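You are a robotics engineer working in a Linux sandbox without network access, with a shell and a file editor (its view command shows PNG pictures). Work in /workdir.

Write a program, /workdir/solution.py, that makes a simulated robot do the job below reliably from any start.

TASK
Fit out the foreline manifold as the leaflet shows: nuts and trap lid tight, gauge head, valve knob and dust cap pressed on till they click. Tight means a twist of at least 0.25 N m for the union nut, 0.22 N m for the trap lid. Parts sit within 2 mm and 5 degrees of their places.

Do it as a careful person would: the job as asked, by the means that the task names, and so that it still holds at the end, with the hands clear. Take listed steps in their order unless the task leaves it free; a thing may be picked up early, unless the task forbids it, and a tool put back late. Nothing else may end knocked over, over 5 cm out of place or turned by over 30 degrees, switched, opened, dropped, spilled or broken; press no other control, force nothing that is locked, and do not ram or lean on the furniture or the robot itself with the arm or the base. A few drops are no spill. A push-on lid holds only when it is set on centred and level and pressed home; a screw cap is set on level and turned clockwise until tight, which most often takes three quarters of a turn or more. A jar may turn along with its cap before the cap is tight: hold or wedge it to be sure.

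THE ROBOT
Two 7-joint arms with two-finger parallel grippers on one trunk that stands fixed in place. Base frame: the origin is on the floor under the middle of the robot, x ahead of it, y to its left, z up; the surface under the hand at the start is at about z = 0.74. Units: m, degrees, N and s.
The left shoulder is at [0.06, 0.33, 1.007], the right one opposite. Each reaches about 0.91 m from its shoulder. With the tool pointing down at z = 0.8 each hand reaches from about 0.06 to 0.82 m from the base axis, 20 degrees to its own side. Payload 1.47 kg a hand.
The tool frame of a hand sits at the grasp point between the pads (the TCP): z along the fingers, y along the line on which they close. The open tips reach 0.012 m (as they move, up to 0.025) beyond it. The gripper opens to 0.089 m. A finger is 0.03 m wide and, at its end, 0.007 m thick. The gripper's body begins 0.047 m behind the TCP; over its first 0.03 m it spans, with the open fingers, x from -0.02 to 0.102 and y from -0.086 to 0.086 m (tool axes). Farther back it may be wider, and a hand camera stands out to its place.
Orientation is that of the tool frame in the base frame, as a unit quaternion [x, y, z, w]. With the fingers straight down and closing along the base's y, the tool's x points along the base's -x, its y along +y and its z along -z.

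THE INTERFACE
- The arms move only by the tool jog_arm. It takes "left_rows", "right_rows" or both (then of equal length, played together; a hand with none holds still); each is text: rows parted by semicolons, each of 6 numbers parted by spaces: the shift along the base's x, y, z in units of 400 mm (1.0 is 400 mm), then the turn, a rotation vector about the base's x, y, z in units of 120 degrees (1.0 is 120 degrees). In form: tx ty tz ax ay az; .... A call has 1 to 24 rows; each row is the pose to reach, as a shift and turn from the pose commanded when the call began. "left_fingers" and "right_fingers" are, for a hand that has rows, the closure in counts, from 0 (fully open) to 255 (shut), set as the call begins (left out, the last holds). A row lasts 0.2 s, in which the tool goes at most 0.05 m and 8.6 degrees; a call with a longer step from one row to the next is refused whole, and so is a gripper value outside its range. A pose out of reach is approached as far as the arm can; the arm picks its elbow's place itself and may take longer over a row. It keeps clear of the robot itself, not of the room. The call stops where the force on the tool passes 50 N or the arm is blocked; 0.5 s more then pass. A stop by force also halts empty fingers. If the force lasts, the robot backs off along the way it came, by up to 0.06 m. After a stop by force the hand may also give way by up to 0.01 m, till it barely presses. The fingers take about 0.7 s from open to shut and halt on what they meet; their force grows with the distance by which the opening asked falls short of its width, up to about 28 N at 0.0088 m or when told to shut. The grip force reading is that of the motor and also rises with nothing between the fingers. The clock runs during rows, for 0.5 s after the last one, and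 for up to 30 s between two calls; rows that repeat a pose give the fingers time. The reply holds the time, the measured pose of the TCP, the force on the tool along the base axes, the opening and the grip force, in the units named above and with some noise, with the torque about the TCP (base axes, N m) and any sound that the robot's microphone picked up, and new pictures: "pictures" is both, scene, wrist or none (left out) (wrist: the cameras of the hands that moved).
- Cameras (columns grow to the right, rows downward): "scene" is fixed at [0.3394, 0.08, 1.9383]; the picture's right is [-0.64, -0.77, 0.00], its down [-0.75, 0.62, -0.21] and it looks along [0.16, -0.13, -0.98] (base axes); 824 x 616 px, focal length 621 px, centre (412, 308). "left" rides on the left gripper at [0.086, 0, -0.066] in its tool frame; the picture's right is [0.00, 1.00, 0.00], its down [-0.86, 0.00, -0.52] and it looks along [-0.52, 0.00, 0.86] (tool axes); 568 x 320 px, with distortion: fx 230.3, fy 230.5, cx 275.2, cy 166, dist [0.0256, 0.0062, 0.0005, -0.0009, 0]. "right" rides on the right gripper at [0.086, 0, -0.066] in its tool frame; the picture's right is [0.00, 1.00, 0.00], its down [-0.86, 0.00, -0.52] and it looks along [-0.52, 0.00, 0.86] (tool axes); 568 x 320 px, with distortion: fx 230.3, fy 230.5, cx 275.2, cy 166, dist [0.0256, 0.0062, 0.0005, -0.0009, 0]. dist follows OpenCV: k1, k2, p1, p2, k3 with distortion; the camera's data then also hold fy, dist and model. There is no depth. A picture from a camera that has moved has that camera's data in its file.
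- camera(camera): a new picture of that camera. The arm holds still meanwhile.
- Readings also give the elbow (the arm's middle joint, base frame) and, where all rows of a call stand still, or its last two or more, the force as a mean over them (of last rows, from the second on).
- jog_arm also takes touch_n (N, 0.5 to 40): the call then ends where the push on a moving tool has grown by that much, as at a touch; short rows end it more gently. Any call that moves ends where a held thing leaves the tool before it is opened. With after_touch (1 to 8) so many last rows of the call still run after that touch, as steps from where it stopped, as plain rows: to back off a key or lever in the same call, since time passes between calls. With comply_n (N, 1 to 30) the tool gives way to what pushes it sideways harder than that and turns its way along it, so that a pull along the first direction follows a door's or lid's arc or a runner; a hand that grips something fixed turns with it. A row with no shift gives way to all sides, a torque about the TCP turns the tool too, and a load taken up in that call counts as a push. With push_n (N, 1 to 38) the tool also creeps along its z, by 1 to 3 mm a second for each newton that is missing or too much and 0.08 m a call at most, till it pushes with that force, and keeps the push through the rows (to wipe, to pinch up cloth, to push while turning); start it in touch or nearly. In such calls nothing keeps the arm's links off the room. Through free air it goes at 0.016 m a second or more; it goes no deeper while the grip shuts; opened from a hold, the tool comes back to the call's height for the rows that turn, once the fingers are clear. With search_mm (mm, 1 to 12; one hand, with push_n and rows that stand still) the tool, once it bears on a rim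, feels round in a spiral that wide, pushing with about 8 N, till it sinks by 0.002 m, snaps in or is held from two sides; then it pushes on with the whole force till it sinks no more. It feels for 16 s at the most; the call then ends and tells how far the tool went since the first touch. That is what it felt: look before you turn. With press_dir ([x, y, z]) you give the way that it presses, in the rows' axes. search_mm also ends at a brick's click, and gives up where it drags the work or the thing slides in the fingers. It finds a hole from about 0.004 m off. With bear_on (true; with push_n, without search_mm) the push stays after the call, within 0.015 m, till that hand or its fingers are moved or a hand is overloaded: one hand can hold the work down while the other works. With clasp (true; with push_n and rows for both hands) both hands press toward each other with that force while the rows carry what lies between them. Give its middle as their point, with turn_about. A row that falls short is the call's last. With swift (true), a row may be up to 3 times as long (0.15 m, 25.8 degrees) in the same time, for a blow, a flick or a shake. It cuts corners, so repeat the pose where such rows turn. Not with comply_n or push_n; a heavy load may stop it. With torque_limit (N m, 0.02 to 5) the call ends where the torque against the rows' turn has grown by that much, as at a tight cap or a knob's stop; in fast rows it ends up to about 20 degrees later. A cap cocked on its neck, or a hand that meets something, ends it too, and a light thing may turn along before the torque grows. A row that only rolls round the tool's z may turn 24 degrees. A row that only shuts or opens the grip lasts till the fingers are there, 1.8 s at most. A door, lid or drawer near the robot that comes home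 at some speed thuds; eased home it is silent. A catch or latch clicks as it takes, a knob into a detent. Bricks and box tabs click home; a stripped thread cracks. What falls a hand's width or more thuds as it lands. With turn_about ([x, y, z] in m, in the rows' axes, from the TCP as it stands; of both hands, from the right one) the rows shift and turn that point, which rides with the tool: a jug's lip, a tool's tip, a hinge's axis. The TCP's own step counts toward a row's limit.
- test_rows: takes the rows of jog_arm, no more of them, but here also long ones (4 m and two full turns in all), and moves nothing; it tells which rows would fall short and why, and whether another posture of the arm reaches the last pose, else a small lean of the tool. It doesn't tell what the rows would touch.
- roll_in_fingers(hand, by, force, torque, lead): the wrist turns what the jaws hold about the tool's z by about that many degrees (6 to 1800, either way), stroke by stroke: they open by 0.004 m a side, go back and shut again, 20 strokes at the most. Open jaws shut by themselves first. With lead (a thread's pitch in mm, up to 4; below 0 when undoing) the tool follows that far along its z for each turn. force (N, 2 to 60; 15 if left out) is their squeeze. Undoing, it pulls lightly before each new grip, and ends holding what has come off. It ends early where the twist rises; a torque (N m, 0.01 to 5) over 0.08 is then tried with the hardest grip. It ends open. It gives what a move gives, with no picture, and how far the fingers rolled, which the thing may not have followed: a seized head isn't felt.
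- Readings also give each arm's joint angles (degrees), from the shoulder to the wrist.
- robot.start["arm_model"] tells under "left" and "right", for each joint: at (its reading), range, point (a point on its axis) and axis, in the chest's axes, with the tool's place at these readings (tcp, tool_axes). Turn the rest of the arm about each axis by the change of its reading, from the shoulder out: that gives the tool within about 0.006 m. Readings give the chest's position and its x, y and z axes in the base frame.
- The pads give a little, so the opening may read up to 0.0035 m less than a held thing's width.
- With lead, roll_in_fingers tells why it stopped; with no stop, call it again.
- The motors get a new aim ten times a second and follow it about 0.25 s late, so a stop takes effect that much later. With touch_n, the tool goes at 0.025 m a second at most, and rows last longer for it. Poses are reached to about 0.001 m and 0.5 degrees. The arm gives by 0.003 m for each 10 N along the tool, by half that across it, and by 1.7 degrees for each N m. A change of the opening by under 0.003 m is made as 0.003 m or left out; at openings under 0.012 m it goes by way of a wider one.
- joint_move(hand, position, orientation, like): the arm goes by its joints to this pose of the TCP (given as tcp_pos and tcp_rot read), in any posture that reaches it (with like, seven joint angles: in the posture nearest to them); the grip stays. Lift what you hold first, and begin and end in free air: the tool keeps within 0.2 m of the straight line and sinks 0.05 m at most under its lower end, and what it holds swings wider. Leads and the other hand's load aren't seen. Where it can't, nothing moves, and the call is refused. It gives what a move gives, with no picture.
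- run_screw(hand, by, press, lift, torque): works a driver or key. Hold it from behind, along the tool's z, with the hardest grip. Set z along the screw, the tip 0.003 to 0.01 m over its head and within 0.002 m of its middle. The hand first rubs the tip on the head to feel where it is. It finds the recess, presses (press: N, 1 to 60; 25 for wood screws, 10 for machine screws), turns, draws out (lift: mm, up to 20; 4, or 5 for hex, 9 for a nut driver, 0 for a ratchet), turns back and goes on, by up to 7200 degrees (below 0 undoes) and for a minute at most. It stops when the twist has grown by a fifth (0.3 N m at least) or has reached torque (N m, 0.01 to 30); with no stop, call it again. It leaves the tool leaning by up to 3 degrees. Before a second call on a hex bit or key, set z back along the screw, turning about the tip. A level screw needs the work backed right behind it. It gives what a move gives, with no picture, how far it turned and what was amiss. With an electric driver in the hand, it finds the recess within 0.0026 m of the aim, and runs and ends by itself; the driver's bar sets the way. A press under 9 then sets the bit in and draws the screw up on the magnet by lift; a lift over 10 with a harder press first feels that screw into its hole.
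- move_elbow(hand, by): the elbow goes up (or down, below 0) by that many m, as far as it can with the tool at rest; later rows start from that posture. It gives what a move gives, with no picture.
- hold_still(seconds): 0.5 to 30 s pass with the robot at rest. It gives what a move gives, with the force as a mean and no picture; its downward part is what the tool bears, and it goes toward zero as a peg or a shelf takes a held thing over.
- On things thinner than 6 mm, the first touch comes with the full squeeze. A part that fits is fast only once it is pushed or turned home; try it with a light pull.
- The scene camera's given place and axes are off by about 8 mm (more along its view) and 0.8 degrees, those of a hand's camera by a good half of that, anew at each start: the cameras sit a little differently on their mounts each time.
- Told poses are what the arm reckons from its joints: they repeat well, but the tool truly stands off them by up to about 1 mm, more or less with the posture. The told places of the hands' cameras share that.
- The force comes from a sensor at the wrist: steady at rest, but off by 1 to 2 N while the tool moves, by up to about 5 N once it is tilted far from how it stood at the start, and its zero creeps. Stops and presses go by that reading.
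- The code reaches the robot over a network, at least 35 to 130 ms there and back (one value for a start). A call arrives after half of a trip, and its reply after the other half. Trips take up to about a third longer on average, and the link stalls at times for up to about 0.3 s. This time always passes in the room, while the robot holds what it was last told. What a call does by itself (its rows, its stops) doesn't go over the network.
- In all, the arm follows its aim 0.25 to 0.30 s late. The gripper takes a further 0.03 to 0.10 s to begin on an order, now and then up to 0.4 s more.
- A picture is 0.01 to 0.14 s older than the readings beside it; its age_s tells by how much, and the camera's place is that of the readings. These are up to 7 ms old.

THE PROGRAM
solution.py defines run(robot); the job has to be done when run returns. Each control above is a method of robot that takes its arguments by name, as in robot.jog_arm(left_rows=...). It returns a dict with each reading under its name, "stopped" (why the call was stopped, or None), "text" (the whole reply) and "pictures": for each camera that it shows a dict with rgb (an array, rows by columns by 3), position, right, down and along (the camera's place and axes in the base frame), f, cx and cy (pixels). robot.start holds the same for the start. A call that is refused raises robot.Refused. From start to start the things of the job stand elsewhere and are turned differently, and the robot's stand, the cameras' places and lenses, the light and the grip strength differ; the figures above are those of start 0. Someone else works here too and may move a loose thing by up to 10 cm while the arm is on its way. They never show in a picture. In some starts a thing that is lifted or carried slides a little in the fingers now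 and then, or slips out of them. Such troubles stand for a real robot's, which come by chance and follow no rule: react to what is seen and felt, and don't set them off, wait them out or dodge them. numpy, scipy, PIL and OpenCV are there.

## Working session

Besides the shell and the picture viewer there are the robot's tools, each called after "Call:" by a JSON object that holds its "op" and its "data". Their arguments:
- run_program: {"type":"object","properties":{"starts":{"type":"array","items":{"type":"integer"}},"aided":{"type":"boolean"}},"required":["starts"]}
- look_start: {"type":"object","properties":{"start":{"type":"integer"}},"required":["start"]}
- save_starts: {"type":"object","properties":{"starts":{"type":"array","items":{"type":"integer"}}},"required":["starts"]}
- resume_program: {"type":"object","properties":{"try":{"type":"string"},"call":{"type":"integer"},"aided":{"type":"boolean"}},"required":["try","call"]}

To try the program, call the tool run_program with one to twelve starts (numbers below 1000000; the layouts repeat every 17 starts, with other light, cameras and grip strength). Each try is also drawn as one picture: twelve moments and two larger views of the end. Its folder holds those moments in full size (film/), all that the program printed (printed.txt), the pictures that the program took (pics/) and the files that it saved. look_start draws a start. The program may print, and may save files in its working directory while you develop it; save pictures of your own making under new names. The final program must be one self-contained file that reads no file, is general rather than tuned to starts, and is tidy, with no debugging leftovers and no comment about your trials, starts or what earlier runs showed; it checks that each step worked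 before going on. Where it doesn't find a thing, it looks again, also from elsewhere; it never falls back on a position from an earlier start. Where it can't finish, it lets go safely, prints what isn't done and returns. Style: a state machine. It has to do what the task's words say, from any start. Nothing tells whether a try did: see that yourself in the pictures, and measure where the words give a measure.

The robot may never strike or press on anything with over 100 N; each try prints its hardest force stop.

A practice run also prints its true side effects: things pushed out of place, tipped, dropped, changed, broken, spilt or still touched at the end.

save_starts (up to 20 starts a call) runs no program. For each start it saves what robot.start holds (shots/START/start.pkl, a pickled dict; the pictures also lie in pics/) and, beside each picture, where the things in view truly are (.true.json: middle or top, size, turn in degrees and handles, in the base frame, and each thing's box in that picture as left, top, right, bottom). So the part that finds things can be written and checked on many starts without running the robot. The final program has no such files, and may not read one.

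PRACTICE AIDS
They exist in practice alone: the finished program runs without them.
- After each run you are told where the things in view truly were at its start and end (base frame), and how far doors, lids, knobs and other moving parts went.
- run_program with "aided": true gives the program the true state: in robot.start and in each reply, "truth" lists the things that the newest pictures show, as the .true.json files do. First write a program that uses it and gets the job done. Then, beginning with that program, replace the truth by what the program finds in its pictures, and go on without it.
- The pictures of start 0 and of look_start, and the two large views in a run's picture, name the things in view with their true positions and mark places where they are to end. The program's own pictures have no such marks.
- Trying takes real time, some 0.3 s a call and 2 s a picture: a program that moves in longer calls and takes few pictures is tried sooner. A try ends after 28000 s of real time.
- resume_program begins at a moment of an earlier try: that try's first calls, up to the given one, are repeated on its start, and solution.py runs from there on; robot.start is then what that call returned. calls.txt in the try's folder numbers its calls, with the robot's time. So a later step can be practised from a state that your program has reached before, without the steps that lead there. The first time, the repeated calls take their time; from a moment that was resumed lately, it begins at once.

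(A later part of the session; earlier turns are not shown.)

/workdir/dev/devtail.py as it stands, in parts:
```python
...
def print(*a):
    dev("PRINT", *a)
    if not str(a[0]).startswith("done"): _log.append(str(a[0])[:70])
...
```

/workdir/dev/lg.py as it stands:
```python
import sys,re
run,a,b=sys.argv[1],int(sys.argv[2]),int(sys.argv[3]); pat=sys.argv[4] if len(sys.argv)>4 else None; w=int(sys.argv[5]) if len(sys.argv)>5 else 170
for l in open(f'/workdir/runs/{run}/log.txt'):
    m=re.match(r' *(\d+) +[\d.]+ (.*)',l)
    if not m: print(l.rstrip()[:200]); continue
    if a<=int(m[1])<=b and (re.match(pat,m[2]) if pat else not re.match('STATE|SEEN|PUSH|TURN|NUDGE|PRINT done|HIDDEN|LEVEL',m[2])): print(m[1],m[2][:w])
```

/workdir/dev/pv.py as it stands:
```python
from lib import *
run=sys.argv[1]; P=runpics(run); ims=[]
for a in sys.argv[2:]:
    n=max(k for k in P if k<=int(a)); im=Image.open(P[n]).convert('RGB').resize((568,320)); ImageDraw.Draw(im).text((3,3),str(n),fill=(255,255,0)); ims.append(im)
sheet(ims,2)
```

Call:
{"op": "run_program", "data": {"starts": [128,129,130,131,132,133,134,135,136,137,138,139]}}

```text
start 128: the program ran to its end; ended at 1523 s after 830 calls; force stops 0; side effects: none; picture: runs/026_start128/film.png
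truly, at the start (base frame, m): small centring ring middle [0.501, 0.239, 0.745], turned -111.0 degrees; gauge tube middle [0.479, -0.087, 0.766], turned 2.0 degrees; small centring ring middle [0.467, -0.014, 0.745], turned 161.0 degrees; valve housing middle [0.403, 0.092, 0.763], turned 163.0 degrees; small centring ring middle [0.388, -0.027, 0.745], turned -145.0 degrees; blanking stopper middle [0.399, -0.099, 0.756], turned 175.0 degrees; small centring ring middle [0.653, 0.164, 0.745], turned -104.0 degrees; hose nozzle middle [0.505, -0.197, 0.765], turned -54.0 degrees; drying cartridge middle [0.707, 0.282, 0.763], turned 49.0 degrees; large centring ring middle [0.61, 0.362, 0.745], turned 158.0 degrees; union nut middle [0.443, 0.403, 0.752], turned -113.0 degrees; union nut middle [0.487, 0.125, 0.752], turned -110.0 degrees; union nut middle [0.643, 0.048, 0.752], turned -152.0 degrees; union nut middle [0.427, 0.317, 0.752], turned 132.0 degrees; gauge head middle [0.651, -0.075, 0.758], turned -79.0 degrees; valve knob middle [0.419, -0.262, 0.748], turned -163.0 degrees
truly, at the end (base frame, m): gauge tube middle [0.575, 0.1, 0.821], turned -49.0 degrees; valve housing middle [0.575, 0.019, 0.818], turned 162.0 degrees; blanking stopper middle [0.575, -0.06, 0.811], turned 169.0 degrees; hose nozzle middle [0.575, -0.14, 0.82], turned 29.0 degrees; union nut middle [0.575, -0.14, 0.793], turned -174.0 degrees; union nut middle [0.575, 0.1, 0.793], turned -172.0 degrees; union nut middle [0.575, 0.02, 0.793], turned -110.0 degrees; union nut middle [0.575, -0.06, 0.793], turned 99.0 degrees; gauge head middle [0.575, 0.1, 0.855], turned -47.0 degrees; valve knob middle [0.575, 0.019, 0.839], turned 165.0 degrees; dust cap middle [0.575, -0.14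, 0.837], turned -132.0 degrees; trap lid middle [0.575, 0.182, 0.819], turned -4.0 degrees; yellow plug middle [0.382, 0.544, 0.746], turned 0.0 degrees; orange plug middle [0.424, 0.544, 0.746], turned 0.0 degrees; green plug middle [0.466, 0.544, 0.746], turned 0.0 degrees
done 18;  setback: the trap lid is not where it was seen | setback: the trap lid is not where it was seen | setback: the trap lid is not where it was seen | setback: the gauge head is not where it was seen | the manifold is fitted out

start 129: the program ran to its end; ended at 1612 s after 902 calls; force stops 0; side effects: none; picture: runs/026_start129/film.png
truly, at the start (base frame, m): small centring ring middle [0.486, 0.239, 0.745], turned 20.0 degrees; gauge tube middle [0.896, -0.318, 0.766], turned -134.0 degrees; small centring ring middle [0.759, -0.043, 0.745], turned 156.0 degrees; valve housing middle [0.574, -0.162, 0.763], turned 14.0 degrees; small centring ring middle [0.5, -0.099, 0.745], turned 19.0 degrees; blanking stopper middle [0.692, -0.447, 0.756], turned -139.0 degrees; small centring ring middle [0.593, -0.092, 0.745], turned -17.0 degrees; hose nozzle middle [0.581, -0.015, 0.765], turned 142.0 degrees; drying cartridge middle [0.756, -0.13, 0.763], turned 128.0 degrees; large centring ring middle [0.599, 0.111, 0.745], turned 9.0 degrees; union nut middle [0.734, 0.187, 0.752], turned -57.0 degrees; union nut middle [0.645, 0.205, 0.752], turned -71.0 degrees; union nut middle [0.518, 0.068, 0.752], turned -57.0 degrees; union nut middle [0.492, -0.027, 0.752], turned -71.0 degrees; gauge head middle [0.472, -0.289, 0.758], turned -157.0 degrees; valve knob middle [0.754, -0.239, 0.748], turned -159.0 degrees
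truly, at the end (base frame, m): gauge tube middle [0.675, 0.0, 0.821], turned -59.0 degrees; valve housing middle [0.675, -0.08, 0.818], turned -34.0 degrees; blanking stopper middle [0.675, -0.16, 0.811], turned -58.0 degrees; hose nozzle middle [0.675, -0.24, 0.82], turned 90.0 degrees; union nut middle [0.675, -0.24, 0.793], turned -86.0 degrees; union nut middle [0.675, -0.16, 0.793], turned -111.0 degrees; union nut middle [0.675, -0.08, 0.793], turned -49.0 degrees; union nut middle [0.675, 0.0, 0.793], turned -20.0 degrees; gauge head middle [0.675, 0.0, 0.855], turned -33.0 degrees; valve knob middle [0.675, -0.08, 0.839], turned -46.0 degrees; dust cap middle [0.675, -0.24, 0.837], turned 41.0 degrees; trap lid middle [0.675, 0.082, 0.819], turned -120.0 degrees; yellow plug middle [0.482, 0.444, 0.746], turned 0.0 degrees
done 18;  setback: the large ring is not where it was seen | setback: the union nut left the fingers | setback: the union nut is not where it was seen | the manifold is fitted out

start 130: the program ran to its end; ended at 1725 s after 960 calls; force stops 0; side effects: none; picture: runs/026_start130/film.png
truly, at the start (base frame, m): small centring ring middle [0.534, -0.055, 0.745], turned 45.0 degrees; gauge tube middle [0.579, -0.312, 0.766], turned -119.0 degrees; small centring ring middle [0.579, 0.282, 0.745], turned 10.0 degrees; valve housing middle [0.707, 0.189, 0.763], turned -113.0 degrees; small centring ring middle [0.545, 0.187, 0.745], turned -160.0 degrees; blanking stopper middle [0.448, -0.267, 0.756], turned 157.0 degrees; small centring ring middle [0.711, 0.037, 0.745], turned -122.0 degrees; hose nozzle middle [0.714, -0.043, 0.765], turned -133.0 degrees; drying cartridge middle [0.509, 0.318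, 0.763], turned 71.0 degrees; large centring ring middle [0.474, 0.4, 0.745], turned 126.0 degrees; union nut middle [0.607, 0.441, 0.752], turned -167.0 degrees; union nut middle [0.514, 0.069, 0.752], turned -147.0 degrees; union nut middle [0.47, 0.211, 0.752], turned -54.0 degrees; union nut middle [0.418, 0.06, 0.752], turned 36.0 degrees; gauge head middle [0.464, -0.043, 0.758], turned 50.0 degrees; valve knob middle [0.451, -0.13, 0.748], turned -177.0 degrees
truly, at the end (base frame, m): gauge tube middle [0.626, 0.099, 0.821], turned 176.0 degrees; valve housing middle [0.626, 0.02, 0.818], turned -175.0 degrees; blanking stopper middle [0.626, -0.061, 0.811], turned 176.0 degrees; hose nozzle middle [0.625, -0.14, 0.82], turned 167.0 degrees; union nut middle [0.625, -0.14, 0.793], turned 52.0 degrees; union nut middle [0.625, 0.02, 0.793], turned -73.0 degrees; union nut middle [0.625, 0.1, 0.793], turned -126.0 degrees; union nut middle [0.625, -0.06, 0.793], turned -4.0 degrees; gauge head middle [0.626, 0.099, 0.855], turned -8.0 degrees; valve knob middle [0.626, 0.02, 0.839], turned -172.0 degrees; dust cap middle [0.625, -0.14, 0.837], turned 56.0 degrees; trap lid middle [0.625, 0.182, 0.819], turned 59.0 degrees; yellow plug middle [0.432, 0.544, 0.746], turned 0.0 degrees; orange plug middle [0.474, 0.544, 0.746], turned 0.0 degrees; green plug middle [0.516, 0.544, 0.746], turned 0.0 degrees
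done 18;  setback: the valve housing left the fingers | setback: the valve housing on the vent port does not go on | setback: the union nut left the fingers | setback: the union nut left the fingers | the manifold is fitted out

start 131: the program ran to its end; ended at 1482 s after 765 calls; force stops 3, the hardest at 50 N; side effects: none; picture: runs/026_start131/film.png
truly, at the start (base frame, m): small centring ring middle [0.479, 0.183, 0.745], turned 89.0 degrees; gauge tube middle [0.414, -0.277, 0.766], turned 165.0 degrees; small centring ring middle [0.665, -0.044, 0.745], turned 118.0 degrees; valve housing middle [0.452, -0.389, 0.763], turned 82.0 degrees; small centring ring middle [0.658, -0.185, 0.745], turned -70.0 degrees; blanking stopper middle [0.513, -0.27, 0.756], turned 166.0 degrees; small centring ring middle [0.465, -0.094, 0.745], turned -164.0 degrees; hose nozzle middle [0.661, -0.381, 0.765], turned -82.0 degrees; drying cartridge middle [0.618, 0.374, 0.763], turned 48.0 degrees; large centring ring middle [0.488, 0.111, 0.745], turned -10.0 degrees; union nut middle [0.497, 0.326, 0.752], turned 127.0 degrees; union nut middle [0.396, 0.127, 0.752], turned -169.0 degrees; union nut middle [0.691, 0.073, 0.752], turned 163.0 degrees; union nut middle [0.398, 0.044, 0.752], turned -107.0 degrees; gauge head middle [0.627, -0.297, 0.758], turned -70.0 degrees; valve knob middle [0.539, -0.393, 0.748], turned -25.0 degrees
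truly, at the end (base frame, m): gauge tube middle [0.575, 0.051, 0.821], turned 168.0 degrees; valve housing middle [0.576, -0.031, 0.818], turned 80.0 degrees; blanking stopper middle [0.575, -0.111, 0.811], turned -122.0 degrees; hose nozzle middle [0.575, -0.189, 0.82], turned -77.0 degrees; union nut middle [0.575, -0.11, 0.793], turned 154.0 degrees; union nut middle [0.575, -0.03, 0.793], turned 157.0 degrees; union nut middle [0.662, 0.476, 0.766], turned 67.0 degrees; union nut middle [0.575, 0.05, 0.793], turned -140.0 degrees; gauge head middle [0.627, -0.297, 0.758], turned -70.0 degrees; valve knob middle [0.539, -0.393, 0.748], turned -25.0 degrees; dust cap middle [0.443, -0.026, 0.752], turned 103.0 degrees; trap lid middle [0.575, 0.132, 0.819], turned 41.0 degrees; yellow plug middle [0.382, 0.494, 0.746], turned 0.0 degrees; orange plug middle [0.424, 0.494, 0.746], turned 0.0 degrees; green plug middle [0.466, 0.494, 0.746], turned 0.0 degrees
done 14;  setback: a finger met something over the union nut | setback: a finger met something over the union nut | setback: a finger met something over the union nut | setback: a finger met something over the union nut | setback: the left hand was stopped: stopped in row 4 (left hand): the

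start 132: the program ran to its end; ended at 1490 s after 837 calls; force stops 0; side effects: none; picture: runs/026_start132/film.png
truly, at the start (base frame, m): small centring ring middle [0.518, -0.244, 0.745], turned -23.0 degrees; gauge tube middle [0.612, -0.181, 0.766], turned -100.0 degrees; small centring ring middle [0.506, 0.176, 0.745], turned 165.0 degrees; valve housing middle [0.764, -0.001, 0.763], turned 45.0 degrees; small centring ring middle [0.783, -0.13, 0.745], turned -97.0 degrees; blanking stopper middle [0.595, -0.508, 0.756], turned 2.0 degrees; small centring ring middle [0.771, -0.249, 0.745], turned 38.0 degrees; hose nozzle middle [0.52, -0.385, 0.765], turned 172.0 degrees; drying cartridge middle [0.72, 0.117, 0.763], turned -136.0 degrees; large centring ring middle [0.674, 0.192, 0.745], turned -102.0 degrees; union nut middle [0.498, 0.249, 0.752], turned 99.0 degrees; union nut middle [0.6, 0.015, 0.752], turned 65.0 degrees; union nut middle [0.575, 0.101, 0.752], turned 45.0 degrees; union nut middle [0.52, -0.134, 0.752], turned 23.0 degrees; gauge head middle [0.6, -0.382, 0.758], turned 45.0 degrees; valve knob middle [0.5, 0.046, 0.748], turned 154.0 degrees
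truly, at the end (base frame, m): gauge tube middle [0.676, -0.05, 0.821], turned -77.0 degrees; valve housing middle [0.676, -0.13, 0.818], turned 76.0 degrees; blanking stopper middle [0.676, -0.21, 0.811], turned 71.0 degrees; hose nozzle middle [0.676, -0.289, 0.82], turned 108.0 degrees; union nut middle [0.675, -0.29, 0.793], turned 70.0 degrees; union nut middle [0.675, -0.21, 0.793], turned -10.0 degrees; union nut middle [0.675, -0.13, 0.793], turned 28.0 degrees; union nut middle [0.675, -0.05, 0.793], turned 26.0 degrees; gauge head middle [0.676, -0.05, 0.855], turned 169.0 degrees; valve knob middle [0.676, -0.13, 0.839], turned 154.0 degrees; dust cap middle [0.676, -0.289, 0.837], turned 10.0 degrees; trap lid middle [0.675, 0.032, 0.819], turned 84.0 degrees
done 18;  setback: the gauge tube left the fingers | setback: the trap lid left the fingers | the manifold is fitted out

start 133: the program ran to its end; ended at 1313 s after 768 calls; force stops 0; side effects: none; picture: runs/026_start133/film.png
truly, at the start (base frame, m): small centring ring middle [0.696, -0.095, 0.745], turned -123.0 degrees; gauge tube middle [0.492, -0.81, 0.766], turned 76.0 degrees; small centring ring middle [0.618, -0.092, 0.745], turned 94.0 degrees; valve housing middle [0.471, -0.697, 0.763], turned -129.0 degrees; small centring ring middle [0.47, -0.584, 0.745], turned 1.0 degrees; blanking stopper middle [0.542, -0.596, 0.756], turned -174.0 degrees; small centring ring middle [0.74, -0.327, 0.745], turned -102.0 degrees; hose nozzle middle [0.696, -0.428, 0.765], turned -149.0 degrees; drying cartridge middle [0.574, -0.291, 0.763], turned -158.0 degrees; large centring ring middle [0.462, -0.176, 0.745], turned -66.0 degrees; union nut middle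 [0.52, -0.076, 0.752], turned 166.0 degrees; union nut middle [0.51, -0.516, 0.752], turned 61.0 degrees; union nut middle [0.436, -0.387, 0.752], turned -143.0 degrees; union nut middle [0.551, -0.362, 0.752], turned 86.0 degrees; gauge head middle [0.427, -0.483, 0.758], turned 164.0 degrees; valve knob middle [0.726, -0.58, 0.748], turned 153.0 degrees
truly, at the end (base frame, m): small centring ring middle [0.625, -0.51, 0.792], turned -153.0 degrees; gauge tube middle [0.626, -0.35, 0.821], turned 173.0 degrees; small centring ring middle [0.625, -0.35, 0.792], turned -9.0 degrees; valve housing middle [0.626, -0.43, 0.818], turned -107.0 degrees; blanking stopper middle [0.625, -0.51, 0.811], turned -115.0 degrees; small centring ring middle [0.625, -0.59, 0.792], turned -105.0 degrees; hose nozzle middle [0.626, -0.59, 0.82], turned 101.0 degrees; drying cartridge middle [0.625, -0.269, 0.798], turned -72.0 degrees; large centring ring middle [0.625, -0.268, 0.81], turned 3.0 degrees; union nut middle [0.625, -0.51, 0.793], turned 121.0 degrees; union nut middle [0.625, -0.43, 0.793], turned 49.0 degrees; union nut middle [0.625, -0.35, 0.793], turned -168.0 degrees; union nut middle [0.625, -0.59, 0.793], turned 155.0 degrees; gauge head middle [0.626, -0.35, 0.855], turned 127.0 degrees; valve knob middle [0.626, -0.43, 0.839], turned 137.0 degrees; dust cap middle [0.626, -0.59, 0.837], turned -10.0 degrees
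done 18;  setback: the fingers shut to 24 mm on the small ring | setback: the hose nozzle on the pump port does not go on | setback: the hose nozzle on the pump port does not go on | the manifold is fitted out

start 134: the program ran to its end; ended at 1472 s after 851 calls; force stops 0; side effects: none; picture: runs/026_start134/film.png
truly, at the start (base frame, m): small centring ring middle [0.69, 0.389, 0.745], turned -60.0 degrees; gauge tube middle [0.765, -0.062, 0.766], turned -149.0 degrees; small centring ring middle [0.659, 0.26, 0.745], turned 12.0 degrees; valve housing middle [0.54, -0.009, 0.763], turned -174.0 degrees; small centring ring middle [0.572, 0.103, 0.745], turned 65.0 degrees; blanking stopper middle [0.6, -0.191, 0.756], turned 15.0 degrees; small centring ring middle [0.528, 0.335, 0.745], turned 156.0 degrees; hose nozzle middle [0.768, 0.063, 0.765], turned 47.0 degrees; drying cartridge middle [0.743, 0.182, 0.763], turned -124.0 degrees; large centring ring middle [0.815, 0.272, 0.745], turned 35.0 degrees; union nut middle [0.573, 0.245, 0.752], turned -145.0 degrees; union nut middle [0.489, 0.154, 0.752], turned 16.0 degrees; union nut middle [0.476, 0.058, 0.752], turned 90.0 degrees; union nut middle [0.463, -0.161, 0.752], turned 99.0 degrees; gauge head middle [0.556, -0.128, 0.758], turned -78.0 degrees; valve knob middle [0.509, -0.403, 0.748], turned 101.0 degrees
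truly, at the end (base frame, m): gauge tube middle [0.675, 0.05, 0.821], turned -81.0 degrees; valve housing middle [0.675, -0.03, 0.818], turned -108.0 degrees; blanking stopper middle [0.675, -0.109, 0.811], turned 124.0 degrees; hose nozzle middle [0.676, -0.19, 0.82], turned 32.0 degrees; union nut middle [0.675, 0.05, 0.793], turned -137.0 degrees; union nut middle [0.675, -0.19, 0.793], turned -57.0 degrees; union nut middle [0.675, -0.03, 0.793], turned 64.0 degrees; union nut middle [0.675, -0.11, 0.793], turned 54.0 degrees; gauge head middle [0.675, 0.05, 0.855], turned -101.0 degrees; valve knob middle [0.675, -0.03, 0.839], turned -172.0 degrees; dust cap middle [0.676, -0.19, 0.837], turned -75.0 degrees; trap lid middle [0.675, 0.132, 0.819], turned -60.0 degrees; yellow plug middle [0.482, 0.494, 0.746], turned 0.0 degrees
done 18;  setback: the blanking stopper on the spare port does not go on | setback: the gauge head on the gauge port does not go on | setback: the bench is not free there | the manifold is fitted out

start 135: the program ran to its end; ended at 1600 s after 874 calls; force stops 1, the hardest at 50 N; side effects: none; picture: runs/026_start135/film.png
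truly, at the start (base frame, m): small centring ring middle [0.537, 0.025, 0.745], turned -125.0 degrees; gauge tube middle [0.581, -0.265, 0.766], turned -125.0 degrees; small centring ring middle [0.563, -0.111, 0.745], turned -15.0 degrees; valve housing middle [0.555, -0.343, 0.763], turned 132.0 degrees; small centring ring middle [0.722, -0.192, 0.745], turned 168.0 degrees; blanking stopper middle [0.48, -0.319, 0.756], turned -76.0 degrees; small centring ring middle [0.779, 0.047, 0.745], turned -35.0 degrees; hose nozzle middle [0.825, -0.348, 0.765], turned -149.0 degrees; drying cartridge middle [0.603, 0.059, 0.763], turned 111.0 degrees; large centring ring middle [0.718, 0.206, 0.745], turned -111.0 degrees; union nut middle [0.635, 0.178, 0.752], turned 84.0 degrees; union nut middle [0.53, 0.118, 0.752], turned 4.0 degrees; union nut middle [0.524, 0.315, 0.752], turned -27.0 degrees; union nut middle [0.499, -0.228, 0.752], turned -152.0 degrees; gauge head middle [0.487, -0.08, 0.758], turned 6.0 degrees; valve knob middle [0.638, -0.417, 0.748], turned 144.0 degrees
truly, at the end (base frame, m): gauge tube middle [0.675, 0.0, 0.821], turned -80.0 degrees; valve housing middle [0.676, -0.079, 0.818], turned -126.0 degrees; blanking stopper middle [0.676, -0.16, 0.811], turned 11.0 degrees; hose nozzle middle [0.675, -0.239, 0.82], turned -79.0 degrees; union nut middle [0.675, -0.16, 0.793], turned 58.0 degrees; union nut middle [0.675, 0.0, 0.793], turned 7.0 degrees; union nut middle [0.675, -0.24, 0.793], turned -46.0 degrees; union nut middle [0.675, -0.08, 0.793], turned -39.0 degrees; gauge head middle [0.675, 0.0, 0.855], turned -54.0 degrees; valve knob middle [0.676, -0.079, 0.839], turned -127.0 degrees; dust cap middle [0.675, -0.239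, 0.837], turned 93.0 degrees; trap lid middle [0.675, 0.082, 0.819], turned 111.0 degrees; yellow plug middle [0.482, 0.444, 0.746], turned 0.0 degrees
done 18;  setback: the valve housing left the fingers | setback: the blanking stopper on the spare port does not go on | setback: the hose nozzle on the pump port does not go on | setback: the hose nozzle on the pump port does not go on | the manifold is fitted out

start 136: the program ran to its end; ended at 1589 s after 853 calls; force stops 0; side effects: none; picture: runs/026_start136/film.png
truly, at the start (base frame, m): small centring ring middle [0.511, 0.255, 0.745], turned -144.0 degrees; gauge tube middle [0.76, -0.162, 0.766], turned -23.0 degrees; small centring ring middle [0.766, -0.029, 0.745], turned 54.0 degrees; valve housing middle [0.574, -0.007, 0.763], turned -149.0 degrees; small centring ring middle [0.49, -0.319, 0.745], turned 146.0 degrees; blanking stopper middle [0.873, -0.435, 0.756], turned 163.0 degrees; small centring ring middle [0.812, 0.136, 0.745], turned 20.0 degrees; hose nozzle middle [0.786, -0.273, 0.765], turned 32.0 degrees; drying cartridge middle [0.756, 0.213, 0.763], turned 0.0 degrees; large centring ring middle [0.67, 0.24, 0.745], turned 176.0 degrees; union nut middle [0.681, 0.109, 0.752], turned -176.0 degrees; union nut middle [0.506, 0.125, 0.752], turned -63.0 degrees; union nut middle [0.501, -0.065, 0.752], turned -96.0 degrees; union nut middle [0.6, 0.121, 0.752], turned 167.0 degrees; gauge head middle [0.51, -0.249, 0.758], turned 42.0 degrees; valve knob middle [0.696, -0.409, 0.748], turned 164.0 degrees
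truly, at the end (base frame, m): gauge tube middle [0.676, -0.051, 0.821], turned 54.0 degrees; valve housing middle [0.675, -0.13, 0.818], turned 159.0 degrees; blanking stopper middle [0.675, -0.211, 0.811], turned -120.0 degrees; hose nozzle middle [0.675, -0.29, 0.82], turned 74.0 degrees; drying cartridge middle [0.675, 0.031, 0.797], turned -9.0 degrees; large centring ring middle [0.675, 0.031, 0.81], turned 174.0 degrees; union nut middle [0.681, 0.109, 0.752], turned -176.0 degrees; union nut middle [0.675, -0.21, 0.793], turned -134.0 degrees; union nut middle [0.675, -0.05, 0.793], turned -52.0 degrees; union nut middle [0.675, -0.13, 0.793], turned 93.0 degrees; gauge head middle [0.51, -0.249, 0.758], turned 42.0 degrees; valve knob middle [0.696, -0.409, 0.748], turned 164.0 degrees; dust cap middle [0.581, -0.529, 0.752], turned 101.0 degrees; trap lid middle [0.549, -0.149, 0.761], turned -44.0 degrees
done 13;  setback: the trap lid is not where it was seen | setback: the trap lid is not where it was seen | setback: the trap lid is not where it was seen | setback: the trap lid is not where it was seen | setback: the trap lid is not where it was seen

start 137: the program ran to its end; ended at 1284 s after 732 calls; force stops 0; side effects: none; picture: runs/026_start137/film.png
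truly, at the start (base frame, m): small centring ring middle [0.38, 0.049, 0.745], turned -70.0 degrees; gauge tube middle [0.429, -0.098, 0.766], turned -109.0 degrees; small centring ring middle [0.661, 0.209, 0.745], turned 48.0 degrees; valve housing middle [0.547, -0.291, 0.763], turned 36.0 degrees; small centring ring middle [0.67, 0.039, 0.745], turned 127.0 degrees; blanking stopper middle [0.671, -0.102, 0.756], turned -172.0 degrees; small centring ring middle [0.493, 0.09, 0.745], turned 104.0 degrees; hose nozzle middle [0.432, -0.259, 0.765], turned -135.0 degrees; drying cartridge middle [0.405, 0.357, 0.763], turned 16.0 degrees; large centring ring middle [0.494, 0.351, 0.745], turned 124.0 degrees; union nut middle [0.436, 0.249, 0.752], turned -119.0 degrees; union nut middle [0.752, 0.382, 0.752], turned -123.0 degrees; union nut middle [0.477, 0.161, 0.752], turned -146.0 degrees; union nut middle [0.339, -0.044, 0.752], turned 50.0 degrees; gauge head middle [0.461, 0.007, 0.758], turned 116.0 degrees; valve knob middle [0.374, -0.171, 0.748], turned -133.0 degrees
truly, at the end (base frame, m): gauge tube middle [0.575, 0.101, 0.821], turned 19.0 degrees; valve housing middle [0.576, 0.02, 0.818], turned 32.0 degrees; blanking stopper middle [0.575, -0.06, 0.811], turned 137.0 degrees; hose nozzle middle [0.575, -0.14, 0.82], turned -135.0 degrees; union nut middle [0.575, -0.06, 0.793], turned -31.0 degrees; union nut middle [0.575, -0.14, 0.793], turned -79.0 degrees; union nut middle [0.575, 0.1, 0.793], turned 173.0 degrees; union nut middle [0.575, 0.02, 0.793], turned 140.0 degrees; gauge head middle [0.575, 0.101, 0.855], turned 86.0 degrees; valve knob middle [0.576, 0.02, 0.839], turned -150.0 degrees; dust cap middle [0.575, -0.14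, 0.837], turned 10.0 degrees; trap lid middle [0.575, 0.182, 0.819], turned 120.0 degrees; yellow plug middle [0.382, 0.544, 0.746], turned 0.0 degrees; orange plug middle [0.424, 0.544, 0.746], turned 0.0 degrees; green plug middle [0.466, 0.544, 0.746], turned 0.0 degrees
done 18;  setback: something stands where the bench seemed free | setback: the union nut is not where it was seen | the manifold is fitted out

start 138: the program ran to its end; ended at 1347 s after 764 calls; force stops 1, the hardest at 50 N; side effects: none; picture: runs/026_start138/film.png
truly, at the start (base frame, m): small centring ring middle [0.428, 0.233, 0.745], turned 134.0 degrees; gauge tube middle [0.409, -0.179, 0.766], turned -93.0 degrees; small centring ring middle [0.339, 0.487, 0.745], turned -99.0 degrees; valve housing middle [0.338, -0.27, 0.763], turned 98.0 degrees; small centring ring middle [0.644, -0.078, 0.745], turned 103.0 degrees; blanking stopper middle [0.457, -0.308, 0.756], turned 121.0 degrees; small centring ring middle [0.625, 0.229, 0.745], turned 0.0 degrees; hose nozzle middle [0.607, 0.075, 0.765], turned 36.0 degrees; drying cartridge middle [0.584, 0.361, 0.763], turned -50.0 degrees; large centring ring middle [0.414, 0.422, 0.745], turned 93.0 degrees; union nut middle [0.355, 0.332, 0.752], turned 114.0 degrees; union nut middle [0.516, 0.496, 0.752], turned -163.0 degrees; union nut middle [0.287, 0.149, 0.752], turned -170.0 degrees; union nut middle [0.405, 0.131, 0.752], turned -148.0 degrees; gauge head middle [0.4, -0.015, 0.758], turned 77.0 degrees; valve knob middle [0.342, -0.205, 0.748], turned -103.0 degrees
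truly, at the end (base frame, m): valve housing middle [0.524, 0.07, 0.818], turned 97.0 degrees; blanking stopper middle [0.525, -0.01, 0.811], turned 118.0 degrees; hose nozzle middle [0.525, -0.09, 0.82], turned 80.0 degrees; union nut middle [0.525, -0.09, 0.793], turned 171.0 degrees; union nut middle [0.525, -0.01, 0.793], turned 172.0 degrees; union nut middle [0.525, 0.07, 0.793], turned 154.0 degrees; union nut middle [0.525, 0.15, 0.793], turned 168.0 degrees; gauge head middle [0.525, 0.15, 0.855], turned 82.0 degrees; valve knob middle [0.524, 0.07, 0.839], turned -100.0 degrees; dust cap middle [0.525, -0.09, 0.837], turned -95.0 degrees; trap lid middle [0.525, 0.232, 0.819], turned -56.0 degrees; yellow plug middle [0.332, 0.594, 0.746], turned 0.0 degrees; orange plug middle [0.374, 0.594, 0.746], turned 0.0 degrees; green plug middle [0.416, 0.594, 0.746], turned 0.0 degrees
done 18;  setback: the drying cartridge left the fingers | setback: the fingers shut to 25 mm on the small ring | setback: the union nut left the fingers | setback: the union nut left the fingers | the manifold is fitted out

start 139: the program ran to its end; ended at 1469 s after 828 calls; force stops 0; side effects: none; picture: runs/026_start139/film.png
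truly, at the start (base frame, m): small centring ring middle [0.551, 0.142, 0.745], turned 135.0 degrees; gauge tube middle [0.617, -0.304, 0.766], turned 39.0 degrees; small centring ring middle [0.424, 0.376, 0.745], turned -42.0 degrees; valve housing middle [0.798, 0.127, 0.763], turned 81.0 degrees; small centring ring middle [0.575, 0.238, 0.745], turned -92.0 degrees; blanking stopper middle [0.429, -0.389, 0.756], turned -151.0 degrees; small centring ring middle [0.534, -0.155, 0.745], turned -178.0 degrees; hose nozzle middle [0.699, -0.107, 0.765], turned -45.0 degrees; drying cartridge middle [0.637, 0.3, 0.763], turned -137.0 degrees; large centring ring middle [0.707, -0.007, 0.745], turned -95.0 degrees; union nut middle [0.719, 0.368, 0.752], turned -54.0 degrees; union nut middle [0.464, 0.188, 0.752], turned 95.0 degrees; union nut middle [0.426, 0.076, 0.752], turned -94.0 degrees; union nut middle [0.488, -0.023, 0.752], turned -175.0 degrees; gauge head middle [0.506, -0.217, 0.758], turned -173.0 degrees; valve knob middle [0.547, -0.366, 0.748], turned 127.0 degrees
truly, at the end (base frame, m): gauge tube middle [0.625, 0.05, 0.821], turned 23.0 degrees; valve housing middle [0.626, -0.031, 0.818], turned 7.0 degrees; blanking stopper middle [0.625, -0.111, 0.811], turned -152.0 degrees; hose nozzle middle [0.625, -0.19, 0.82], turned 36.0 degrees; union nut middle [0.625, -0.19, 0.793], turned -105.0 degrees; union nut middle [0.625, -0.11, 0.793], turned 20.0 degrees; union nut middle [0.625, -0.03, 0.793], turned -122.0 degrees; union nut middle [0.625, 0.05, 0.793], turned 171.0 degrees; gauge head middle [0.625, 0.05, 0.855], turned 132.0 degrees; valve knob middle [0.626, -0.031, 0.839], turned -109.0 degrees; dust cap middle [0.625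, -0.19, 0.837], turned 177.0 degrees; trap lid middle [0.625, 0.132, 0.819], turned 124.0 degrees; yellow plug middle [0.432, 0.494, 0.746], turned 0.0 degrees; orange plug middle [0.474, 0.494, 0.746], turned 0.0 degrees
done 18;  setback: the fingers shut to 0 mm on the small ring | the manifold is fitted out
```

```bash
cd /workdir/dev; python lg.py 026_start136 0 2000 'SEEN|PRINT set|CHOSE|AGAIN|HELD' 900 | awk '/CHOSE trap lid/{f=1} f' | python -c "
import sys,re
for l in sys.stdin:
    if 'SEEN' in l:
        m=re.findall(r\"\('trap lid[^)]*\)\",l); print(l.split()[0],'SEEN',m) if m else print(l.split()[0],'-',end=' ')
    else: print(l.strip()[:170])" | head -50; echo; python lg.py 026_start128 0 2000 'SEEN|PRINT set|CHOSE|AGAIN|HELD' 900 | awk '/CHOSE trap lid/{f=1} f' | python -c "
import sys,re
for l in sys.stdin:
    if 'SEEN' in l:
        m=re.findall(r\"\('trap lid[^)]*\)\",l); print(l.split()[0],'SEEN',m) if m else print(l.split()[0],'-',end=' ')
    else: print(l.strip()[:170])" | head -24
```

```text
568 CHOSE trap lid on the trap port right [ 0.5649 -0.1682  0.74  ] lean 0 yaw -92 tilt 0 clr 10.9 cost 6.0 relay 0
571 SEEN ["('trap lid', [0.5627, -0.1649], 0, 0.52, 0.45, 1.0)"]
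571 AGAIN [-2.3  3.3  0. ] 11.2
576 HELD trap lid w 0.0577 [ 0.3  0.2 28.8]
579 - 583 CHOSE trap lid on the trap port left [ 0.5495 -0.1489  0.74  ] lean 0 yaw 56 tilt 0 clr 28.2 cost 3.8  0
589 - 591 - 593 - 593 PRINT setback: the trap lid is not where it was seen
599 - 601 SEEN ["('trap lid', [0.5509, -0.149], 0, 1.0, 0.47, 1.0)"]
601 CHOSE trap lid on the trap port left [ 0.5509 -0.149   0.74  ] lean 0 yaw -154 tilt 0 clr 27.3 cost 4.3  0
607 - 609 - 611 - 611 PRINT setback: the trap lid is not where it was seen
617 - 619 SEEN ["('trap lid', [0.5506, -0.1506], 0, 0.97, 0.45, 1.0)"]
619 CHOSE trap lid on the trap port left [ 0.5506 -0.1506  0.74  ] lean 0 yaw -54 tilt 0 clr 20.9 cost 3.9  0
625 - 628 - 630 - 630 PRINT setback: the trap lid is not where it was seen
636 - 638 SEEN ["('trap lid', [0.5506, -0.1501], 0, 1.0, 0.45, 1.0)"]
638 CHOSE trap lid on the trap port left [ 0.5506 -0.1501  0.74  ] lean 0 yaw 46 tilt 0 clr 25.6 cost 3.8  0
644 - 646 - 648 - 648 PRINT setback: the trap lid is not where it was seen
654 - 656 SEEN ["('trap lid', [0.5506, -0.1502], 0, 1.0, 0.44, 1.0)"]
656 CHOSE trap lid on the trap port left [ 0.5506 -0.1502  0.74  ] lean 0 yaw -154 tilt 0 clr 26.9 cost 4.3  0
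662 - 664 - 666 - 666 PRINT setback: the trap lid is not where it was seen
672 - 674 SEEN ["('trap lid', [0.5507, -0.1502], 0, 0.96, 0.44, 1.0)"]
674 CHOSE trap lid on the trap port left [ 0.5507 -0.1502  0.74  ] lean 0 yaw -54 tilt 0 clr 20.6 cost 3.9  0
680 - 683 - 685 - 685 PRINT setback: the trap lid is not where it was seen
691 - 693 SEEN ["('trap lid', [0.5505, -0.1503], 0, 0.99, 0.45, 1.0)"]
693 CHOSE trap lid on the trap port left [ 0.5505 -0.1503  0.74  ] lean 0 yaw 46 tilt 0 clr 25.5 cost 3.8  0
699 - 701 - 703 - 703 PRINT setback: the trap lid is not where it was seen
709 - 711 SEEN ["('trap lid', [0.5508, -0.15], 0, 1.01, 0.43, 1.0)"]
711 CHOSE trap lid on the trap port left [ 0.5508 -0.15    0.74  ] lean 0 yaw -154 tilt 0 clr 27.1 cost 4.3  0
717 - 719 - 721 - 721 PRINT setback: the trap lid is not where it was seen
727 - 729 SEEN ["('trap lid', [0.5506, -0.1502], 0, 1.0, 0.45, 1.0)"]
729 CHOSE trap lid on the trap port left [ 0.5506 -0.1502  0.74  ] lean 0 yaw -54 tilt 0 clr 20.7 cost 3.9  0
735 - 738 - 740 - 740 PRINT setback: the trap lid is not where it was seen
746 - 748 SEEN ["('trap lid', [0.5506, -0.1499], 0, 1.0, 0.45, 1.0)"]
748 CHOSE trap lid on the trap port left [ 0.5506 -0.1499  0.74  ] lean 0 yaw 46 tilt 0 clr 25.8 cost 3.8  0
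754 - 756 - 758 - 758 PRINT setback: the trap lid is not where it was seen
764 - 766 SEEN ["('trap lid', [0.5505, -0.15], 0, 0.97, 0.44, 1.0)"]
766 CHOSE trap lid on the trap port left [ 0.5505 -0.15    0.74  ] lean 0 yaw -154 tilt 0 clr 26.8 cost 4.3  0
772 - 774 - 776 - 776 PRINT setback: the trap lid is not where it was seen
782 - 784 SEEN ["('trap lid', [0.5503, -0.1504], 0, 0.96, 0.43, 1.0)"]
784 CHOSE trap lid on the trap port left [ 0.5503 -0.1504  0.74  ] lean 0 yaw -54 tilt 0 clr 21.1 cost 3.9  0
790 - 793 - 795 - 795 PRINT setback: the trap lid is not where it was seen
801 - 803 SEEN ["('trap lid', [0.5508, -0.1502], 0, 0.95, 0.45, 1.0)"]
803 CHOSE trap lid on the trap port left [ 0.5508 -0.1502  0.74  ] lean 0 yaw 46 tilt 0 clr 25.4 cost 3.8  0
809 - 811 - 813 - 813 PRINT setback: the trap lid is not where it was seen
819 - 821 SEEN ["('trap lid', [0.5508, -0.1504], 0, 0.99, 0.44, 1.0)"]
821 CHOSE trap lid on the trap port left [ 0.5508 -0.1504  0.74  ] lean 0 yaw -154 tilt 0 clr 27.1 cost 4.3  0
827 - 829 - 831 - 831 PRINT setback: the trap lid is not where it was seen
837 - 839 SEEN ["('trap lid', [0.5506, -0.15], 0, 1.0, 0.45, 1.0)"]
839 CHOSE trap lid on the trap port left [ 0.5506 -0.15    0.74  ] lean 0 yaw -54 tilt 0 clr 20.7 cost 3.9  0
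845 - 848 - 850 - 850 PRINT setback: the trap lid is not where it was seen

591 CHOSE trap lid on the trap port right [ 0.5048 -0.3316  0.74  ] lean 0 yaw 80 tilt 0 clr 18.4 cost 4.5 relay 0
594 SEEN ["('trap lid', [0.5047, -0.3331], 0, 0.52, 0.42, 1.0)"]
594 AGAIN [-0.  -1.4  0. ] 17.3
599 HELD trap lid w 0.0581 [ 0.3 -0.1 28.6]
602 - 606 CHOSE trap lid on the trap port left [ 0.4498 -0.1068  0.74  ] lean 0 yaw -48 tilt 0 clr 21.3 cost 3.9  0
611 - 614 - 616 - 616 PRINT setback: the trap lid is not where it was seen
618 - 620 SEEN ["('trap lid', [0.4511, -0.1054], 0, 1.02, 0.34, 1.0)"]
620 CHOSE trap lid on the trap port left [ 0.4511 -0.1054  0.74  ] lean 0 yaw 62 tilt 0 clr 21.8 cost 3.9  0
622 - 624 - 626 - 626 PRINT setback: the trap lid is not where it was seen
628 - 630 SEEN ["('trap lid', [0.4509, -0.1057], 0, 1.02, 0.34, 1.0)"]
630 CHOSE trap lid on the trap port left [ 0.4509 -0.1057  0.74  ] lean 0 yaw 62 tilt 0 clr 21.9 cost 3.9  0
632 - 634 - 636 - 636 PRINT setback: the trap lid is not where it was seen
638 - 640 - 643 SEEN ["('trap lid', [0.4504, -0.106], 0, 1.03, 0.4, 1.0)"]
643 CHOSE trap lid on the trap port left [ 0.4504 -0.106   0.74  ] lean 0 yaw -158 tilt 0 clr 19.5 cost 3.9  0
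645 SEEN ["('trap lid', [0.4496, -0.1063], 0, 0.98, 0.31, 1.0)"]
645 AGAIN [-0.9 -0.3  0. ] 18.6
650 HELD trap lid w 0.0581 [-0.4  0.1 28.5]
689 CHOSE valve knob on the vent port left [ 0.4195 -0.2636  0.74  ] lean 0 yaw -59 tilt 0 clr 20.6 cost 3.8  0
692 - 692 AGAIN [0.1 2.2 0. ] 21.2
697 HELD valve knob w 0.0337 [ 0.3 -0.  27.1]
738 CHOSE dust cap on the pump port right [ 0.426  -0.2003  0.74  ] lean 0 yaw 30 tilt 0 clr 27.1 cost 3.8  0
744 - 744 AGAIN [-0.3 -0.4  0. ] 27.6
749 HELD dust cap w 0.0207 [ 0.3 -0.1 29.8]
778 CHOSE gauge head on the gauge port right [ 0.6502 -0.0764  0.74  ] lean 0 yaw -57 tilt 0 clr 4.1 cost 17.5  0
```

```bash
cd /workdir/dev; python lg.py 026_start131 0 2000 'PRINT|CHOSE|AGAIN|HELD|LEVEL|DOWN' 260 | tail -62
```

```text
521 CHOSE union nut on the spare port left [0.6625 0.475  0.74  ] lean 90 yaw 158 tilt -15 clr 6.0 cost 17.4 relay 62
523 AGAIN [-0.1  0.3  0. ] 6.0
528 PRINT setback: a finger met something over the union nut
532 CHOSE union nut on the pump port left [0.4961 0.3246 0.74  ] lean 0 yaw -21 tilt 0 clr 20.3 cost 4.0 relay 0
535 AGAIN [1.1 1.4 0. ] 20.1
538 LEVEL 0.7406 [-0.1 -0.1  0.6] [ 0.0003  0.0002 -0.01  ]
540 HELD union nut w 0.0520 [-0.2  0.  29.2]
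545 DOWN True [0.4491 0.1674 0.7406] 0 0 -45 [ 12.5  12.9   9.8 138.9  -4.7  28.6 -41.6]
547 CHOSE union nut on the spare port right [0.4491 0.1674 0.74  ] lean 0 yaw 22 tilt 0 clr 27.4 cost 3.8  0
554 AGAIN [ 0.4 -0.7  0. ] 26.6
557 LEVEL 0.7402 [ 0.7 -1.   0.4] [-0.0001  0.0002 -0.0102]
559 HELD union nut w 0.0520 [ 0.  -0.  29.8]
601 PRINT done: union nut on the spare port
601 CHOSE union nut on the pump port left [0.6623 0.475  0.74  ] lean 90 yaw 338 tilt 62 clr 6.0 cost 13.8 relay -30
607 AGAIN [-0.1  0.4  0. ] 6.0
612 PRINT setback: a finger met something over the union nut
616 CHOSE union nut on the pump port left [0.6624 0.4752 0.74  ] lean 90 yaw 158 tilt -15 clr 6.0 cost 17.4 relay 62
618 AGAIN [0.1 0.3 0. ] 6.0
623 PRINT setback: a finger met something over the union nut
627 CHOSE union nut on the pump port left [0.6626 0.4753 0.74  ] lean 90 yaw 338 tilt 62 clr 6.0 cost 13.8 relay -30
629 AGAIN [-0.3 -0.   0. ] 6.0
634 PRINT setback: a finger met something over the union nut
638 CHOSE union nut on the pump port left [0.6623 0.4753 0.74  ] lean 90 yaw 158 tilt -15 clr 6.0 cost 17.4 relay 62
640 AGAIN [0.2 0.2 0. ] 6.0
645 PRINT setback: a finger met something over the union nut
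649 CHOSE union nut on the pump port left [0.6624 0.4751 0.74  ] lean 90 yaw 337 tilt 62 clr 6.0 cost 13.8 relay -30
651 AGAIN [-0.1  0.3  0. ] 6.0
655 PRINT setback: the left hand was stopped: stopped in row 4 (left hand): the force on the tool passed its limit at 50 N (the readings are from after the stop); the commanded pose is now the measured one
655 CHOSE union nut on the pump port left [0.6623 0.4754 0.74  ] lean 90 yaw 157 tilt -15 clr 6.0 cost 17.6 relay 62
659 AGAIN [0.3 0.1 0. ] 6.0
665 PRINT setback: a finger met something over the union nut
669 CHOSE union nut on the pump port left [0.6624 0.4753 0.74  ] lean 90 yaw 338 tilt 62 clr 6.0 cost 13.8 relay -30
671 AGAIN [-0.3  0.2  0. ] 6.0
676 PRINT setback: a finger met something over the union nut
680 CHOSE union nut on the pump port left [0.662 0.475 0.74 ] lean 90 yaw 158 tilt -15 clr 6.0 cost 17.4 relay 62
682 AGAIN [0.4 0.5 0. ] 6.0
686 PRINT setback: the left hand was stopped: stopped in row 4 (left hand): the force on the tool passed its limit at 50 N (the readings are from after the stop); the commanded pose is now the measured one
686 CHOSE union nut on the pump port left [0.6624 0.4755 0.74  ] lean 90 yaw 338 tilt 62 clr 6.0 cost 15.0 relay -30
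691 AGAIN [-0.3 -0.1  0. ] 6.0
696 PRINT setback: a finger met something over the union nut
700 CHOSE union nut on the pump port left [0.6624 0.4752 0.74  ] lean 90 yaw 158 tilt -15 clr 6.0 cost 17.4 relay 62
702 AGAIN [0.2 0.4 0. ] 6.0
707 PRINT setback: a finger met something over the union nut
711 CHOSE union nut on the pump port left [0.6623 0.4752 0.74  ] lean 90 yaw 338 tilt 62 clr 6.0 cost 13.8 relay -30
713 AGAIN [-0.   0.4  0. ] 6.0
718 PRINT setback: a finger met something over the union nut
722 CHOSE union nut on the pump port left [0.6624 0.4754 0.74  ] lean 90 yaw 158 tilt -15 clr 6.0 cost 17.4 relay 62
724 AGAIN [ 0.2 -0.1  0. ] 6.0
729 PRINT setback: a finger met something over the union nut
733 CHOSE union nut on the pump port left [0.6622 0.4755 0.74  ] lean 90 yaw 338 tilt 62 clr 6.0 cost 13.8 relay -30
735 AGAIN [0.1 0.  0. ] 6.0
740 PRINT setback: a finger met something over the union nut
744 CHOSE union nut on the pump port left [0.6625 0.4751 0.74  ] lean 90 yaw 158 tilt -15 clr 6.0 cost 17.4 relay 62
746 AGAIN [-0.1  0.2  0. ] 6.0
751 PRINT setback: a finger met something over the union nut
755 CHOSE union nut on the pump port left [0.6625 0.4753 0.74  ] lean 90 yaw 338 tilt 62 clr 6.0 cost 13.8 relay -30
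757 AGAIN [-0.   0.3  0. ] 6.0
761 PRINT setback: the left hand was stopped: stopped in row 4 (left hand): the force on the tool passed its limit at 50 N (the readings are from after the stop); the commanded pose is now the measured one
765 PRINT not done: union nut on the pump port
765 PRINT not done: gauge head on the gauge port
765 PRINT not done: valve knob on the vent port
765 PRINT not done: dust cap on the pump port
```

```bash
cd /workdir/dev; python pv.py 026_start136 571 589 591 593 599 607; cp /tmp/a.png /tmp/b.png; python pv.py 026_start131 523 532 607 616; python lg.py 026_start131 480 524 'PRINT|CHOSE|HELD' 200; python lg.py 026_start131 0 100 'MANIFOLD|LEAFLET' 300
```

```text
484 PRINT done: union nut on the vent port
484 CHOSE union nut on the spare port left [0.6911 0.0729 0.74  ] lean 0 yaw -132 tilt 0 clr 12.4 cost 5.3 relay 0
492 HELD union nut w 0.0516 [-0.1  0.1 28.8]
494 PRINT setback: the union nut left the fingers
504 CHOSE union nut on the spare port left [0.6613 0.4735 0.74  ] lean 90 yaw -27 tilt -15 clr 6.0 cost 13.4 relay 62
508 CHOSE union nut on the spare port left [0.662  0.4756 0.74  ] lean 90 yaw 338 tilt 62 clr 6.0 cost 13.5 relay -30
517 PRINT setback: a finger met something over the union nut
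521 CHOSE union nut on the spare port left [0.6625 0.475  0.74  ] lean 90 yaw 158 tilt -15 clr 6.0 cost 17.4 relay 62
3 MANIFOLD Manifold(origin=array([ 0.5825, -0.0275,  0.74  ]), angle=0.0) 1.321025264263153 Leaflet(origin=array([ 0.7575, -0.0125,  0.74  ]), angle=-0.5)
74 LEAFLET Leaflet(origin=array([ 0.7502, -0.0178,  0.74  ]), angle=-0.8166669954084619) [-0.0002  0.0032  0.0022 -0.0044 -0.0004  0.0007]
```

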